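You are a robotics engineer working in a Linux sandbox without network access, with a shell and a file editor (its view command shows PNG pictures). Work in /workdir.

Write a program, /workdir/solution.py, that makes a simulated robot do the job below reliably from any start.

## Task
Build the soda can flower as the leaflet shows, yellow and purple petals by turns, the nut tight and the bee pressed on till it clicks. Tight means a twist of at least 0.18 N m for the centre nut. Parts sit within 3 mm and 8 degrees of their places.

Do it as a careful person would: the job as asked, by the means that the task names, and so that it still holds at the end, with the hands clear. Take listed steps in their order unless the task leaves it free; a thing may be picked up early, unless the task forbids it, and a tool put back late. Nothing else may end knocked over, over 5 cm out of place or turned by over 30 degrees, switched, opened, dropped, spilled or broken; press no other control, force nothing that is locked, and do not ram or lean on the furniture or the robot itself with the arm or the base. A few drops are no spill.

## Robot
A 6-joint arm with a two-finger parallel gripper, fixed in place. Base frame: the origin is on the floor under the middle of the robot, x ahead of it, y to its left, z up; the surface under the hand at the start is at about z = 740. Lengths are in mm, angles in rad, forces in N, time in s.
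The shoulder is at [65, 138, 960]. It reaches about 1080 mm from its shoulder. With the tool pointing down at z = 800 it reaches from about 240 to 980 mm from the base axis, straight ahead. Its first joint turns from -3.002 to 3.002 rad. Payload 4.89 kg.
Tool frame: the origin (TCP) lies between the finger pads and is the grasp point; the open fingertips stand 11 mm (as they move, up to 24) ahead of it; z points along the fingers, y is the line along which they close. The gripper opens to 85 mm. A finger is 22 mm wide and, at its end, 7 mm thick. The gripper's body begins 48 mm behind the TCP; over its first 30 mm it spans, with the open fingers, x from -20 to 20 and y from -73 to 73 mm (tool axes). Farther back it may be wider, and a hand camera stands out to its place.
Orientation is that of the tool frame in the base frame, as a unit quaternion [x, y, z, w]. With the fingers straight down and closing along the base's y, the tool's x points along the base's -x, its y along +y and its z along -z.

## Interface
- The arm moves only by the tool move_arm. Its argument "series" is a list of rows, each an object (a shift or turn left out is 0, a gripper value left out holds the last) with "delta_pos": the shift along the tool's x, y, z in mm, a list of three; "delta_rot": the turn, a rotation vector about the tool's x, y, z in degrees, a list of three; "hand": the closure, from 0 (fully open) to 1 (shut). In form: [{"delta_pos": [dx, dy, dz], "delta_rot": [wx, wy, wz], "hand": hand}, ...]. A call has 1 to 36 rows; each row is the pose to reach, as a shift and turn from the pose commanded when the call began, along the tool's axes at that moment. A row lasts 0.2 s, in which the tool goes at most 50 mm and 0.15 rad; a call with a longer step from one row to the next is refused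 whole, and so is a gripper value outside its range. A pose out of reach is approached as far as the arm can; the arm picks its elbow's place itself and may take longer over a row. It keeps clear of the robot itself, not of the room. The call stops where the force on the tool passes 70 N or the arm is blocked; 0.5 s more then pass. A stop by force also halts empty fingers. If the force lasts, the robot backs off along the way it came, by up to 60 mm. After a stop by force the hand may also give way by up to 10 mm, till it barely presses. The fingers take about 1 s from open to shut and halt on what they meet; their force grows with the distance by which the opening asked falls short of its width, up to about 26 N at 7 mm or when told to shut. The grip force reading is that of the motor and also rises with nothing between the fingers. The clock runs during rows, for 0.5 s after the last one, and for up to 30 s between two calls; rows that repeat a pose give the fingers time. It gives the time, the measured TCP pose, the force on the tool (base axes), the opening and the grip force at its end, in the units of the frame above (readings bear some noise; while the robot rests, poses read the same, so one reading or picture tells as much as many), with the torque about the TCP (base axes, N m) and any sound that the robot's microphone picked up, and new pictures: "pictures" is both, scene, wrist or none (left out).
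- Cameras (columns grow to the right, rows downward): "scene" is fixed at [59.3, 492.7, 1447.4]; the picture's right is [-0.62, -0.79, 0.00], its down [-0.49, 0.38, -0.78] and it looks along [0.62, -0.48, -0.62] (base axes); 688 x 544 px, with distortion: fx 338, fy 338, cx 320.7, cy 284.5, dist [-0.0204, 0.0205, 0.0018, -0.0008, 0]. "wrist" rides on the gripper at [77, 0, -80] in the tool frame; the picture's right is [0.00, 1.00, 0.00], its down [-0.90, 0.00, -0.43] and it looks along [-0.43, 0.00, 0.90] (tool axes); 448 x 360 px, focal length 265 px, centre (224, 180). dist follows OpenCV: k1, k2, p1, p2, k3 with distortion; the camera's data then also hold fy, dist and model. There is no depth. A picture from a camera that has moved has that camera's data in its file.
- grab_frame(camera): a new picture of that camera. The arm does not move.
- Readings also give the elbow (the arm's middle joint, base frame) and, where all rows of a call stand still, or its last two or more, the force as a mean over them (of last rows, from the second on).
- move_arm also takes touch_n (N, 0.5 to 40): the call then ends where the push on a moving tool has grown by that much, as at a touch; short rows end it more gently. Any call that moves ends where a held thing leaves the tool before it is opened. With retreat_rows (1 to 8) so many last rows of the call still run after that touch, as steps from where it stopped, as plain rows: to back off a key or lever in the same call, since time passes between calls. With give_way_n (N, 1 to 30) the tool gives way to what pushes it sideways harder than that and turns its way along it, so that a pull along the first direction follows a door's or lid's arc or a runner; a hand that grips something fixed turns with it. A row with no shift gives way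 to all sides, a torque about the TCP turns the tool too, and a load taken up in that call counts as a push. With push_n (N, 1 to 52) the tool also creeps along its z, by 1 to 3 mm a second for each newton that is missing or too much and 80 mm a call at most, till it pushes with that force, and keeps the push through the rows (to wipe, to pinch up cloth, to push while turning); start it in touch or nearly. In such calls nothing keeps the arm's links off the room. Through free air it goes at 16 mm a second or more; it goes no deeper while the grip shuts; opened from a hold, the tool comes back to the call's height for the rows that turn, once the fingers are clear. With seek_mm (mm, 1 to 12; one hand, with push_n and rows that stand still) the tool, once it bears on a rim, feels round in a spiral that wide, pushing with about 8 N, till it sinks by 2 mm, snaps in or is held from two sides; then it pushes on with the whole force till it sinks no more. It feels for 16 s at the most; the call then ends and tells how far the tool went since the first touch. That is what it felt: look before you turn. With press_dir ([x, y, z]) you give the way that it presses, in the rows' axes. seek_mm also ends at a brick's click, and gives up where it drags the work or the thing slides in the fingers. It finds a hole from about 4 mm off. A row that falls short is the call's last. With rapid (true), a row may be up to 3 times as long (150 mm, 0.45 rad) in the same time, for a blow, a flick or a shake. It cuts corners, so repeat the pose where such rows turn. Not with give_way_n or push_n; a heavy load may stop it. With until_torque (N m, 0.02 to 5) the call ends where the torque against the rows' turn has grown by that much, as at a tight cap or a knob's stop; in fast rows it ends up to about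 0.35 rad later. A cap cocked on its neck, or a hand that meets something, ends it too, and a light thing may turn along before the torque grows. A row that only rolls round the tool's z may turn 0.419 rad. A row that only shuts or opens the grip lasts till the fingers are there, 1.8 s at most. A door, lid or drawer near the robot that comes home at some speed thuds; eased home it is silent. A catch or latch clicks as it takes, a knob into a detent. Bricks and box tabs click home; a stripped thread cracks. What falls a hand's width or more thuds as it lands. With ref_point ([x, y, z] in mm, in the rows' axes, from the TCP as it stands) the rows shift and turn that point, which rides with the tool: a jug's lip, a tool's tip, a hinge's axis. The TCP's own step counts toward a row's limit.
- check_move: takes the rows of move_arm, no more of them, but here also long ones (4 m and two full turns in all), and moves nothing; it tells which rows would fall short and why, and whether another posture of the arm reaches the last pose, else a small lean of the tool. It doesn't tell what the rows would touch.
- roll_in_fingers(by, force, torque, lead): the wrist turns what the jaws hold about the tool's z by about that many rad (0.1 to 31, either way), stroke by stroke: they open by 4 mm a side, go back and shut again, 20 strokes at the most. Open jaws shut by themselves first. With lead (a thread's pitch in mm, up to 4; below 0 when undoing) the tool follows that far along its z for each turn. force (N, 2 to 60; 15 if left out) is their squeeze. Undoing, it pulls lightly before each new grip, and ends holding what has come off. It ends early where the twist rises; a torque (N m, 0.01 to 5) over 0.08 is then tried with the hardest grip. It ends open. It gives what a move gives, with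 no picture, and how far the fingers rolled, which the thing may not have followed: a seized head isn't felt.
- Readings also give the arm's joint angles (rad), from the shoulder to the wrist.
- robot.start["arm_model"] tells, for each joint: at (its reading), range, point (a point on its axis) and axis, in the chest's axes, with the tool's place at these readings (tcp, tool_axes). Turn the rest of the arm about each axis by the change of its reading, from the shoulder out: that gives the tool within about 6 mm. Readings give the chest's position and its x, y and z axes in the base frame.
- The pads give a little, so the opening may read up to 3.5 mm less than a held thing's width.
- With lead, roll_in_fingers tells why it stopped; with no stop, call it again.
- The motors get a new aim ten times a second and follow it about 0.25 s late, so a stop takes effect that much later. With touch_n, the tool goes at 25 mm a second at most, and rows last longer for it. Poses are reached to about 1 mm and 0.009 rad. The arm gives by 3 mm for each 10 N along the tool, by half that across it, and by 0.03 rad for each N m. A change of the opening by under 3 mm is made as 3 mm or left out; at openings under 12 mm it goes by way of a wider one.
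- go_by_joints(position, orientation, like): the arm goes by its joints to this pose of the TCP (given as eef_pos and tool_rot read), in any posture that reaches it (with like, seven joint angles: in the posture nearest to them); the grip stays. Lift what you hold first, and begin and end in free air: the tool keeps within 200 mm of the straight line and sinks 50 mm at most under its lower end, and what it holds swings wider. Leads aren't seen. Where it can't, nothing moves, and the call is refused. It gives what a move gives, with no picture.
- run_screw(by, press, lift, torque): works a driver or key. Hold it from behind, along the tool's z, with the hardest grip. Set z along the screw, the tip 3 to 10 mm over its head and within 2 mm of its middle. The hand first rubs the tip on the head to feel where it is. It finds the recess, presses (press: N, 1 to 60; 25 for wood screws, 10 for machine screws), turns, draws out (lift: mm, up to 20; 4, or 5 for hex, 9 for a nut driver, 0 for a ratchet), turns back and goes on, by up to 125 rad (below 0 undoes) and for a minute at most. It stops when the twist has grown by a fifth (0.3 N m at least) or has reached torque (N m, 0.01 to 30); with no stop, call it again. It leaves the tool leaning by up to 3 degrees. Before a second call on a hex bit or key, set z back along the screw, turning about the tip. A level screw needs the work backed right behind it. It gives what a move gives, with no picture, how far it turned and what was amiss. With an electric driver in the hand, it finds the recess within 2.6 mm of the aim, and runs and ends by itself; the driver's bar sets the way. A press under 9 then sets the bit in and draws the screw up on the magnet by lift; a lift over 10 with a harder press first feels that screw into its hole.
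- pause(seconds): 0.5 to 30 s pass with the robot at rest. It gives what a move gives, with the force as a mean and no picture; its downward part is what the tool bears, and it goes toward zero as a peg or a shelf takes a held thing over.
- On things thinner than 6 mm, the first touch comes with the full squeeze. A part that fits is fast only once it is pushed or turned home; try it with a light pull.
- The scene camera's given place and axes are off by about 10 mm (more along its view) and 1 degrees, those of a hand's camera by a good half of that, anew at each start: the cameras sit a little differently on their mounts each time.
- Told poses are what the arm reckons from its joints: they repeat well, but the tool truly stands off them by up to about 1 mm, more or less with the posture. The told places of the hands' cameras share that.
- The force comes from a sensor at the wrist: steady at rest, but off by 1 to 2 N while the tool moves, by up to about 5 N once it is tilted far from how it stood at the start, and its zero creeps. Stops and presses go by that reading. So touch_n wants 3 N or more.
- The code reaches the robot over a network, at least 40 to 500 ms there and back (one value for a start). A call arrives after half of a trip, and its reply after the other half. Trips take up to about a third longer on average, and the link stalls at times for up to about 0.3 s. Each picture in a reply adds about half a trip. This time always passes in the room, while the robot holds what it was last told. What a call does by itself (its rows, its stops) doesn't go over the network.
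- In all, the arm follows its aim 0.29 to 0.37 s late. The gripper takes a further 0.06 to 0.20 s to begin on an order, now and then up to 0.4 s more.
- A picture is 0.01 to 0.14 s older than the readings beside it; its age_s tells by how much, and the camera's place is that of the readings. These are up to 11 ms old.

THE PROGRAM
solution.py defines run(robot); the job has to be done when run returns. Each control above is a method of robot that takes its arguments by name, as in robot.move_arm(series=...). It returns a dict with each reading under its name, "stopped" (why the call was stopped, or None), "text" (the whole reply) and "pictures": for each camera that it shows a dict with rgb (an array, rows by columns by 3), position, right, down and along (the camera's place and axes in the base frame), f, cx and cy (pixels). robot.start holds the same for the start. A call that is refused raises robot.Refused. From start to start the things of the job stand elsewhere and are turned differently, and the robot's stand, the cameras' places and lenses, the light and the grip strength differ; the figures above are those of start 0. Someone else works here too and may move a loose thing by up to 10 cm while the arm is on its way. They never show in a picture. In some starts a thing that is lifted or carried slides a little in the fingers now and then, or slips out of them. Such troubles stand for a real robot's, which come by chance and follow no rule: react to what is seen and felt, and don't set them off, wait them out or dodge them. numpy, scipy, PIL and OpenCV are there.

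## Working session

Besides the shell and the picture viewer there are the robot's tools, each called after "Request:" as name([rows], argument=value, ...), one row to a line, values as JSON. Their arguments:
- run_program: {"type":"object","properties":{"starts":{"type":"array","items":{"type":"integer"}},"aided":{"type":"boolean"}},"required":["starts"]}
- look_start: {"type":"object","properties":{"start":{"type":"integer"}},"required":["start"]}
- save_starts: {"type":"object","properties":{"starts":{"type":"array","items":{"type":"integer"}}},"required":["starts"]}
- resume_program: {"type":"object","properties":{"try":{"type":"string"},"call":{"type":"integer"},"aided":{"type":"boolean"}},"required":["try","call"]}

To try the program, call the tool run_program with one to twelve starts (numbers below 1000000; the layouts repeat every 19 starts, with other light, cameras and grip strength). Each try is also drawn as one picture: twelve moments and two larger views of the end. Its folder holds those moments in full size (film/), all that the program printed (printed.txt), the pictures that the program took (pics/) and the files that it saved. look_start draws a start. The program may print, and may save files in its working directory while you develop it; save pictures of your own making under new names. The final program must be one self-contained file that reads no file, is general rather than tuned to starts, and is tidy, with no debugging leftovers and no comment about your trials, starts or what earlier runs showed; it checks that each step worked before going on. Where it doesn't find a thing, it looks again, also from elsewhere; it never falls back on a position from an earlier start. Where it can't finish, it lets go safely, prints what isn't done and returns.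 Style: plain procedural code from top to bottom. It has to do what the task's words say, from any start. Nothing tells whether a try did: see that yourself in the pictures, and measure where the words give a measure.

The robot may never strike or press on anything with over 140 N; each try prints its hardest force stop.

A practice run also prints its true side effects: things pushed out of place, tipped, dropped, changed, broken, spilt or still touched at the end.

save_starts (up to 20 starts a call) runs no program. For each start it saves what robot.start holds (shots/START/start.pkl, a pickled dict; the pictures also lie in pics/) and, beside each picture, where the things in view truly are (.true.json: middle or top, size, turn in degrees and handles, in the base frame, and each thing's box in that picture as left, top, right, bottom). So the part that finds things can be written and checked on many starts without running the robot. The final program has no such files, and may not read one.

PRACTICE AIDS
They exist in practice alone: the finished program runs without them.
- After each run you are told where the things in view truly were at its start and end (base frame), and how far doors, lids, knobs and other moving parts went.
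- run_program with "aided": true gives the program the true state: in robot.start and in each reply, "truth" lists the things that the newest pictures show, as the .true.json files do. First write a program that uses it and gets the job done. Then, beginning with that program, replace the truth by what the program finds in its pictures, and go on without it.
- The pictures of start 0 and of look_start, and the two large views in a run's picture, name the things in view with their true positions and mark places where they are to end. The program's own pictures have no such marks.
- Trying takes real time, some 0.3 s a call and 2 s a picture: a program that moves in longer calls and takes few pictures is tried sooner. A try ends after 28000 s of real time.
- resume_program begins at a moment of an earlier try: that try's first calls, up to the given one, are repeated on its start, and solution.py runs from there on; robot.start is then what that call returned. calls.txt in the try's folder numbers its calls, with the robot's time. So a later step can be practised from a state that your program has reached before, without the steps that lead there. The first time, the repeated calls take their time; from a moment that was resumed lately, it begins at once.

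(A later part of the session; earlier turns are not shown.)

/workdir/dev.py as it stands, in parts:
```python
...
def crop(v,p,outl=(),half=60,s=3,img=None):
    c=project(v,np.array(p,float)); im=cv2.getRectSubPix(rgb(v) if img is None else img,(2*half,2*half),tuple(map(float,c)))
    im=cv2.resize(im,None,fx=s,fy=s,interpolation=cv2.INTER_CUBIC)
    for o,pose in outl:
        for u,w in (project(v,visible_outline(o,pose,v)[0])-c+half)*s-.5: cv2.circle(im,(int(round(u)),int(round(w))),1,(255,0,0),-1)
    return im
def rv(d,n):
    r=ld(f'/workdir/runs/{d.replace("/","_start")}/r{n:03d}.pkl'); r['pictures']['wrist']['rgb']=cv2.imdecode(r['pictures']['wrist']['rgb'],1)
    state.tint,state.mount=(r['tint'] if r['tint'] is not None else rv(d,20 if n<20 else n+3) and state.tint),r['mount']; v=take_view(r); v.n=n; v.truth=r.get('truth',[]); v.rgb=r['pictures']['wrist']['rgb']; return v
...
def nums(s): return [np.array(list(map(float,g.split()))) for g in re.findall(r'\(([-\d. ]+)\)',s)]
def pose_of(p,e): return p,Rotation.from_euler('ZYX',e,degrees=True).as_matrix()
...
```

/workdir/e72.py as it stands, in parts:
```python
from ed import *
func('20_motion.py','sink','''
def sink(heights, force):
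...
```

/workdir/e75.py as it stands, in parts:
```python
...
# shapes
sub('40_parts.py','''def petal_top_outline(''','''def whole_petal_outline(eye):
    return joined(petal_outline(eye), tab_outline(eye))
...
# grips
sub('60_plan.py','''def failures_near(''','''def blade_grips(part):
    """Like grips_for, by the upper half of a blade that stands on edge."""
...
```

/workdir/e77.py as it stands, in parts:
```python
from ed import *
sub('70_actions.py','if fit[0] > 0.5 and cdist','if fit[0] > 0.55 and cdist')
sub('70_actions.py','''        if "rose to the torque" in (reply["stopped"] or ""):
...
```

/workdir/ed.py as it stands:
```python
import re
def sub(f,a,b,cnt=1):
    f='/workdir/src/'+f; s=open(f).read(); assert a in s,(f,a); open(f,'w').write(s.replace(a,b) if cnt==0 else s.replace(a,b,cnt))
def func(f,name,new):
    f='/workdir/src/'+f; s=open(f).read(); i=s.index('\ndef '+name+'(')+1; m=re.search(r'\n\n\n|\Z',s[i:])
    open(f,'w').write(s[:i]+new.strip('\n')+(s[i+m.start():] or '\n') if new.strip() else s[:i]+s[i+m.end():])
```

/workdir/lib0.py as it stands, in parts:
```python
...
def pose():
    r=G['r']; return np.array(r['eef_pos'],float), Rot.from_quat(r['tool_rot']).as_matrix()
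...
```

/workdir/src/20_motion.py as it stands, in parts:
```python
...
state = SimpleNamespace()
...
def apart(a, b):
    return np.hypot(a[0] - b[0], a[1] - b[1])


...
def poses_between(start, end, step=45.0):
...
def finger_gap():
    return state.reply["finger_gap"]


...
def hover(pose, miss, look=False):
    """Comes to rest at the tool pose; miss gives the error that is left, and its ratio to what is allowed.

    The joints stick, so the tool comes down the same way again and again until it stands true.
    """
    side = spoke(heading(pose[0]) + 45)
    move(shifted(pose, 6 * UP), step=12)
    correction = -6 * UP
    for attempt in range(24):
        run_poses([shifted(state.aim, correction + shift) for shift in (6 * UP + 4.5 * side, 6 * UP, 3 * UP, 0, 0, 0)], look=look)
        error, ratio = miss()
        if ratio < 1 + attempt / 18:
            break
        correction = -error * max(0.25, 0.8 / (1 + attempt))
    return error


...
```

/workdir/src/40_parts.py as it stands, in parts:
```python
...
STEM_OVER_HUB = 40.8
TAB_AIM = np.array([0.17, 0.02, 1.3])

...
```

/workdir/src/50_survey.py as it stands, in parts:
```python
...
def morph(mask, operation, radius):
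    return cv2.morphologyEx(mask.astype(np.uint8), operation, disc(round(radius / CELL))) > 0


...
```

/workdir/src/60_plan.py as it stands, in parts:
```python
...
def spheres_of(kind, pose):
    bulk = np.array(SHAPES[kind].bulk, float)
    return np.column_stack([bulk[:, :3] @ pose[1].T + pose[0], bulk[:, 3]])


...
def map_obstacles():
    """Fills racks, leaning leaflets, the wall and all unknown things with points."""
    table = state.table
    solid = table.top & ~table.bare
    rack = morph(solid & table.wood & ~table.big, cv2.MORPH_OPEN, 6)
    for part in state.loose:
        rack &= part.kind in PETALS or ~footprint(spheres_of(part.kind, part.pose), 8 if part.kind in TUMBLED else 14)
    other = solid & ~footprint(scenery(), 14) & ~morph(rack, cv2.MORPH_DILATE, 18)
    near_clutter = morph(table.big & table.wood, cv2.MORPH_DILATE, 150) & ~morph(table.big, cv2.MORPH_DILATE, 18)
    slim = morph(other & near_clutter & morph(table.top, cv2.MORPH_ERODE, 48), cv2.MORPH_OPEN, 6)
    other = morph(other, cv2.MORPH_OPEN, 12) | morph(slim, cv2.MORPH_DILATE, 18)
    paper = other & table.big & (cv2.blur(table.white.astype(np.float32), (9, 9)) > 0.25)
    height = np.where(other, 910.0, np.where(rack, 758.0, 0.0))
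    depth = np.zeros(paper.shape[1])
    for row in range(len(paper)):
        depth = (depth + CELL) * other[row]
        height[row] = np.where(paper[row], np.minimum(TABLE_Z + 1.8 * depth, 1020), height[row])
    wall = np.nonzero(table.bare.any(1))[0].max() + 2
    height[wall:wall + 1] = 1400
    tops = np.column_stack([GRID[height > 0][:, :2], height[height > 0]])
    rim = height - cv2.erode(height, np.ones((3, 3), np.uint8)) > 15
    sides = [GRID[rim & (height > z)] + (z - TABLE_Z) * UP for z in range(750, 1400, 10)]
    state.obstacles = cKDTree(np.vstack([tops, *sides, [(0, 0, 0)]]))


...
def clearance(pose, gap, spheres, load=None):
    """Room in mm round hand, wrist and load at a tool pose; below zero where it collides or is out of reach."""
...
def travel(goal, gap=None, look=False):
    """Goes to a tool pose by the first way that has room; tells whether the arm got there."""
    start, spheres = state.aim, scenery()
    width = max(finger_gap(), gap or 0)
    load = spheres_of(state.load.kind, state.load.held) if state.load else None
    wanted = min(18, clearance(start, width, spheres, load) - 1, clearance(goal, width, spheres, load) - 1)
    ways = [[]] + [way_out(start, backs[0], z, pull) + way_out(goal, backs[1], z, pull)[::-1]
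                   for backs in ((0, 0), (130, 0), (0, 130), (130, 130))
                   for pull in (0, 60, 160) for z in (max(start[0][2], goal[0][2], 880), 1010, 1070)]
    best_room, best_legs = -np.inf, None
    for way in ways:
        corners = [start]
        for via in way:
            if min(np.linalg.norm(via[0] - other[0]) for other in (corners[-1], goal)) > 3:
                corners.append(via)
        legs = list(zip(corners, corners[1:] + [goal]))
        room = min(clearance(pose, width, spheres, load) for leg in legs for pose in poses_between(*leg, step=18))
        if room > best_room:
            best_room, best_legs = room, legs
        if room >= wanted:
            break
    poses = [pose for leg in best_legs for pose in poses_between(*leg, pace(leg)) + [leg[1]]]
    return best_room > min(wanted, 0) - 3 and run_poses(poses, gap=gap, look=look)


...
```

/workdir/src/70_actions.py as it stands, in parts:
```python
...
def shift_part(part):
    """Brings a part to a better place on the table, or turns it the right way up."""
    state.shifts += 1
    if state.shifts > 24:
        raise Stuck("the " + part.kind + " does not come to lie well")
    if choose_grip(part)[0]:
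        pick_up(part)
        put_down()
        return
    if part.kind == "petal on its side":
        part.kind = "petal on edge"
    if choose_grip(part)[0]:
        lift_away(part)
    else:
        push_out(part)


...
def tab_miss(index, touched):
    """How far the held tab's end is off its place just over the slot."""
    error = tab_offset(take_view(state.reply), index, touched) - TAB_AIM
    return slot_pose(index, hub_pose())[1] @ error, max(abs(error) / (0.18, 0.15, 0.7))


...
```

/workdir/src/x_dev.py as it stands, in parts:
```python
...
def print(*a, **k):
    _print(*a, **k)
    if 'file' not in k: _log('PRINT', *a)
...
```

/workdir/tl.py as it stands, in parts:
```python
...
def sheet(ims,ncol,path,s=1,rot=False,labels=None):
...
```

```bash
cd /workdir && python3 - <<'E'
from ed import *
sub('60_plan.py','''    width = max(finger_gap(), gap or 0)
    load = spheres_of(state.load.kind, state.load.held) if state.load else None
    wanted = min(18, clearance(start, width, spheres, load) - 1, clearance(goal, width, spheres, load) - 1)
''','''    load = spheres_of(state.load.kind, state.load.held) if state.load else None
    gaps = np.linspace(finger_gap() if gap is None else gap, finger_gap(), 3)

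    def room_at(pose):
        changing = np.ptp(gaps) > 2 and np.linalg.norm(pose[0] - start[0]) < 250
        return min(clearance(pose, width, spheres, load) for width in gaps[:3 if changing else 1])

    wanted = min(18, room_at(start) - 1, room_at(goal) - 1)
''')
sub('60_plan.py','room = min(clearance(pose, width, spheres, load) for leg in legs for pose in poses_between(*leg, step=18))','room = min(room_at(pose) for leg in legs for pose in poses_between(*leg, step=18))')
sub('60_plan.py','''    paper = other & table.big & (cv2.blur(table.white.astype(np.float32), (9, 9)) > 0.25)
''','''    paper = morph(other & table.big & (cv2.blur(table.white.astype(np.float32), (9, 9)) > 0.25), cv2.MORPH_DILATE, 6)
    other |= paper
''')
sub('40_parts.py','TAB_AIM = np.array([0.17, 0.02, 1.3])','TAB_AIM = np.array([0.31, 0.02, 1.3])')
sub('70_actions.py','max(abs(error) / (0.18, 0.15, 0.7))','max(abs(error) / (0.09, 0.15, 0.7))')
sub('20_motion.py','for attempt in range(24):','for attempt in range(40):')
sub('20_motion.py','if ratio < 1 + attempt / 18:','if ratio < 1 + attempt / 35:')
E
cat > t106.py <<'E'
from dev import *
# all close looks at side petals: (run, views n, pose)
import collections
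out=[]
for f in sorted(glob.glob('runs/06[28]*/log.txt')):
    d=f[5:-8].replace('_start','/'); pics=[]
    for l in open(f):
        if l.startswith('    #') and 'PIC' in l: pics.append(int(l.split()[0][1:]))
        if l.startswith('  look_at'):
            g=nums(l); kind=re.sub(r'\(.*','',l.split(') ',1)[1]).strip()
            out.append((d,pics[-2:],g[0],kind,pose_of(g[1],g[2]) if len(g)>2 else None,float(l.split(')')[-1]) if len(g)>2 else 0))
pickle.dump(out,open('/tmp/looks.pkl','wb'))
print(collections.Counter(o[3] for o in out))
S=[o for o in out if o[3]=='petal on its side']
print(np.histogram([o[5] for o in S],np.arange(.3,1.01,.1)))
E
python3 t106.py; sed -n 1,75p src/30_vision.py
```

```text
Counter({'False': 300, 'petal on its side': 176, 'purple': 30, 'yellow': 24, 'overturned petal': 11, 'nut': 11, 'bee': 9, 'dome': 2})
(array([13, 11, 31, 36, 41, 31, 13]), array([0.3, 0.4, 0.5, 0.6, 0.7, 0.8, 0.9, 1. ]))
# ---------------------------------------------------------------- pictures

# Colours as (log red/green, log blue/green, log green), each relative to the table top.
PALETTE = {
    "table": [(0.0, 0.0, 0.1), (0.0, -0.01, -0.35), (0.01, -0.01, -0.8)],
    "white": [(0.11, 0.11, 0.3)],
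    "grey": [(0.125, 0.08, -0.15), (0.12, 0.08, -0.5)],
    "wood": [(0.25, -0.17, 0.15), (0.17, -0.06, 0.25), (0.31, -0.33, -0.3), (0.2, -0.42, -0.45)],
    "yellow": [(0.2, -1.2, -0.1), (0.13, -0.62, 0.25)],
    "green": [(-0.62, -0.46, -0.2), (-0.4, -0.25, -0.9), (-0.3, -0.27, 0.0)],
    "purple": [(0.45, 0.65, -0.85), (0.3, 0.42, 0.0)],
    "brown": [(0.35, 0.0, -0.85), (0.25, 0.05, -0.7), (0.26, -0.05, -1.2)],
    "clay": [(0.62, -0.3, -0.2)],
    "black": [(0.12, 0.08, -1.55)],
}
FLAGS = {name: 1 << index for index, name in enumerate([*PALETTE, "dark", "hidden"])}
HIDDEN = FLAGS["hidden"]


def log_colours(rgb):
    red, green, blue = cv2.split(np.log(rgb.astype(np.float32) + 12))
    return cv2.merge([red - green, blue - green, green])


def table_tint(pictures):
    """The commonest greenish tint in the pictures."""
    tints = np.concatenate([log_colours(rgb[:220:4, ::4]).reshape(-1, 3)[:, :2] for rgb in pictures])
    tint = np.median(tints[(tints[:, 0] < 0) & (tints[:, 1] < 0.05)], 0)
    return np.median(tints[np.linalg.norm(tints - tint, axis=1) < 0.06], 0)


def colour_labels(rgb):
    """Flags each pixel with its nearest colour, and as dark where it is darker than all round it."""
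    colours = log_colours(cv2.GaussianBlur(rgb, (0, 0), 0.6))
    colours[..., :2] -= state.tint
    table = np.hypot(colours[..., 0], colours[..., 1]) < 0.06
    colours[..., 2] -= np.percentile(colours[table, 2], 60) if table.sum() > 500 else np.log(170)
    scale = np.float32([1.0, 0.6, 0.25])
    samples = np.float32([sample for name in PALETTE for sample in PALETTE[name]]) * scale
    owner = np.uint16([FLAGS[name] for name in PALETTE for _ in PALETTE[name]])
    nearness = (colours * scale).reshape(-1, 3) @ samples.T - (samples ** 2).sum(1) / 2
    light = cv2.GaussianBlur(rgb.max(2), (0, 0), 0.6)
    dark = light < 0.68 * cv2.morphologyEx(light, cv2.MORPH_CLOSE, disc(13))
    return owner[nearness.argmax(1)].reshape(rgb.shape[:2]) | np.uint16(FLAGS["dark"]) * dark


def take_view(reply):
    """The wrist picture of a reply, with its colour labels and the pose of tool and camera."""
    picture = reply["pictures"]["wrist"]
    told = np.column_stack([picture["right"], picture["down"], picture["along"]])
    view = SimpleNamespace(p=np.array(reply["eef_pos"], float), R=Rotation.from_matrix(told @ CAMERA_AXES.T).as_matrix(),
                           gap=reply["finger_gap"], f=picture["f"], middle=np.array([picture["cx"], picture["cy"]]),
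                           smooth=cv2.GaussianBlur(picture["rgb"].astype(np.float32), (0, 0), 0.7),
                           labels=colour_labels(picture["rgb"]))
    place_camera(view, state.mount)
    half, tip = view.gap / 2, fingertip(view.gap)
    for side in (-1, 1):
        corners = [(x, side * y, z) for x in (-12, 12) for y, z in
                   [(half - 0.7, tip + 1), (half + 8.5, tip + 1), (half + 20, tip - 50), (half - 0.7, tip - 50)]]
        pixels = np.round(project(view, view.p + np.array(corners) @ view.R.T)).astype(np.int32)
        cv2.fillConvexPoly(view.labels, cv2.convexHull(pixels), HIDDEN)
    view.labels[[0, -1]] = view.labels[:, [0, -1]] = HIDDEN
    return view


def place_camera(view, mount):
    """Sets the view's camera by the mount's error: a shift and a turn in the camera's own axes."""
    axes = view.R @ CAMERA_AXES
    view.eye = view.p + view.R @ CAMERA_AT + axes @ mount[:3]
    view.axes = axes @ turn(mount[3:])


def in_hand(view):
    """The view in the tool's frame, for measuring what the fingers hold."""
    return SimpleNamespace(**{**vars(view), "eye": (view.eye - view.p) @ view.R, "axes": view.R.T @ view.axes})
```

```bash
cd /workdir && cat > t107.py <<'E'
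from dev import *
out=pickle.load(open('/tmp/looks.pkl','rb'))
S=[o for o in out if o[3]=='petal on its side' and o[5]<0.58]
seen=[];ims=[];lab=[]
for o in S:
    if any(o[0]==s[0] and apart(o[4][0],s[4][0])<5 for s in seen): continue
    seen.append(o)
print(len(S),len(seen))
for k,o in enumerate(seen[:18]):
    for n in o[1]:
        v=rv(o[0],n); ims.append(crop(v,o[4][0]+o[4][1]@[15,0,5],[(whole_petal_outline,o[4])],half=90,s=1.15 ,img=v.rgb)); lab.append('%s %d %.2f'%(o[0][4:],n,o[5]))
sheet(ims,8,'v/a.png',1,False,lab)
E
python3 t107.py
```

```text
47 30
```

View /workdir/v/a.png

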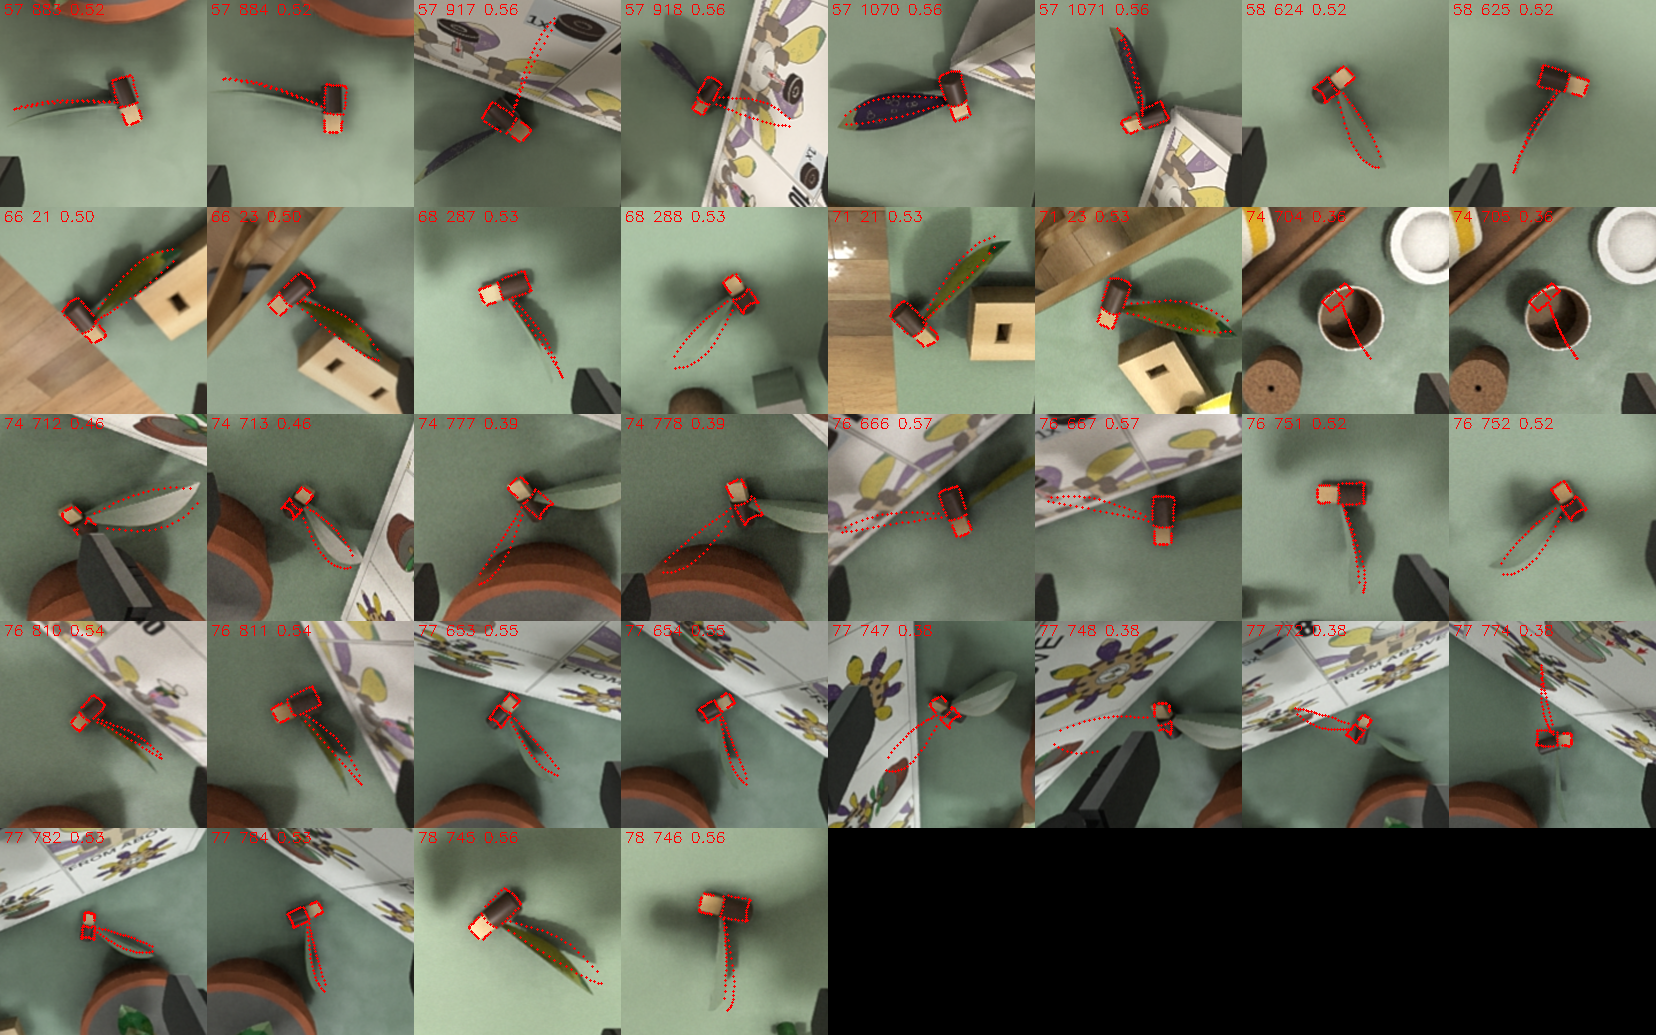

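```bash
cd /workdir && wc -l src/*.py && cat src/10_head.py
```

```text
    15 src/10_head.py
   210 src/20_motion.py
   231 src/30_vision.py
   280 src/40_parts.py
   131 src/50_survey.py
   341 src/60_plan.py
   686 src/70_actions.py
   113 src/80_run.py
    22 src/exp_survey.py
    14 src/exp_util.py
    87 src/x_dev.py
    46 src/x_exp1.py
    29 src/x_exp10.py
    21 src/x_exp11.py
    22 src/x_exp12.py
    23 src/x_exp2.py
    26 src/x_exp3.py
    13 src/x_exp4.py
    29 src/x_exp5.py
    14 src/x_exp6.py
    27 src/x_exp7.py
    37 src/x_exp8.py
    34 src/x_exp9.py
    26 src/x_res.py
    37 src/x_res2.py
    50 src/x_res3.py
    37 src/x_res4.py
    31 src/x_res5.py
    13 src/x_res6.py
  2645 total
"""Builds the soda can flower with one arm and its wrist camera.

Lengths are in mm, angles in degrees unless a name says otherwise. A pose is a
pair (position, rotation matrix) in the base frame.
"""
from types import SimpleNamespace

import cv2
import numpy as np
from scipy.ndimage import gaussian_filter
from scipy.optimize import least_squares
from scipy.spatial import cKDTree
from scipy.spatial.distance import cdist
from scipy.spatial.transform import Rotation
```

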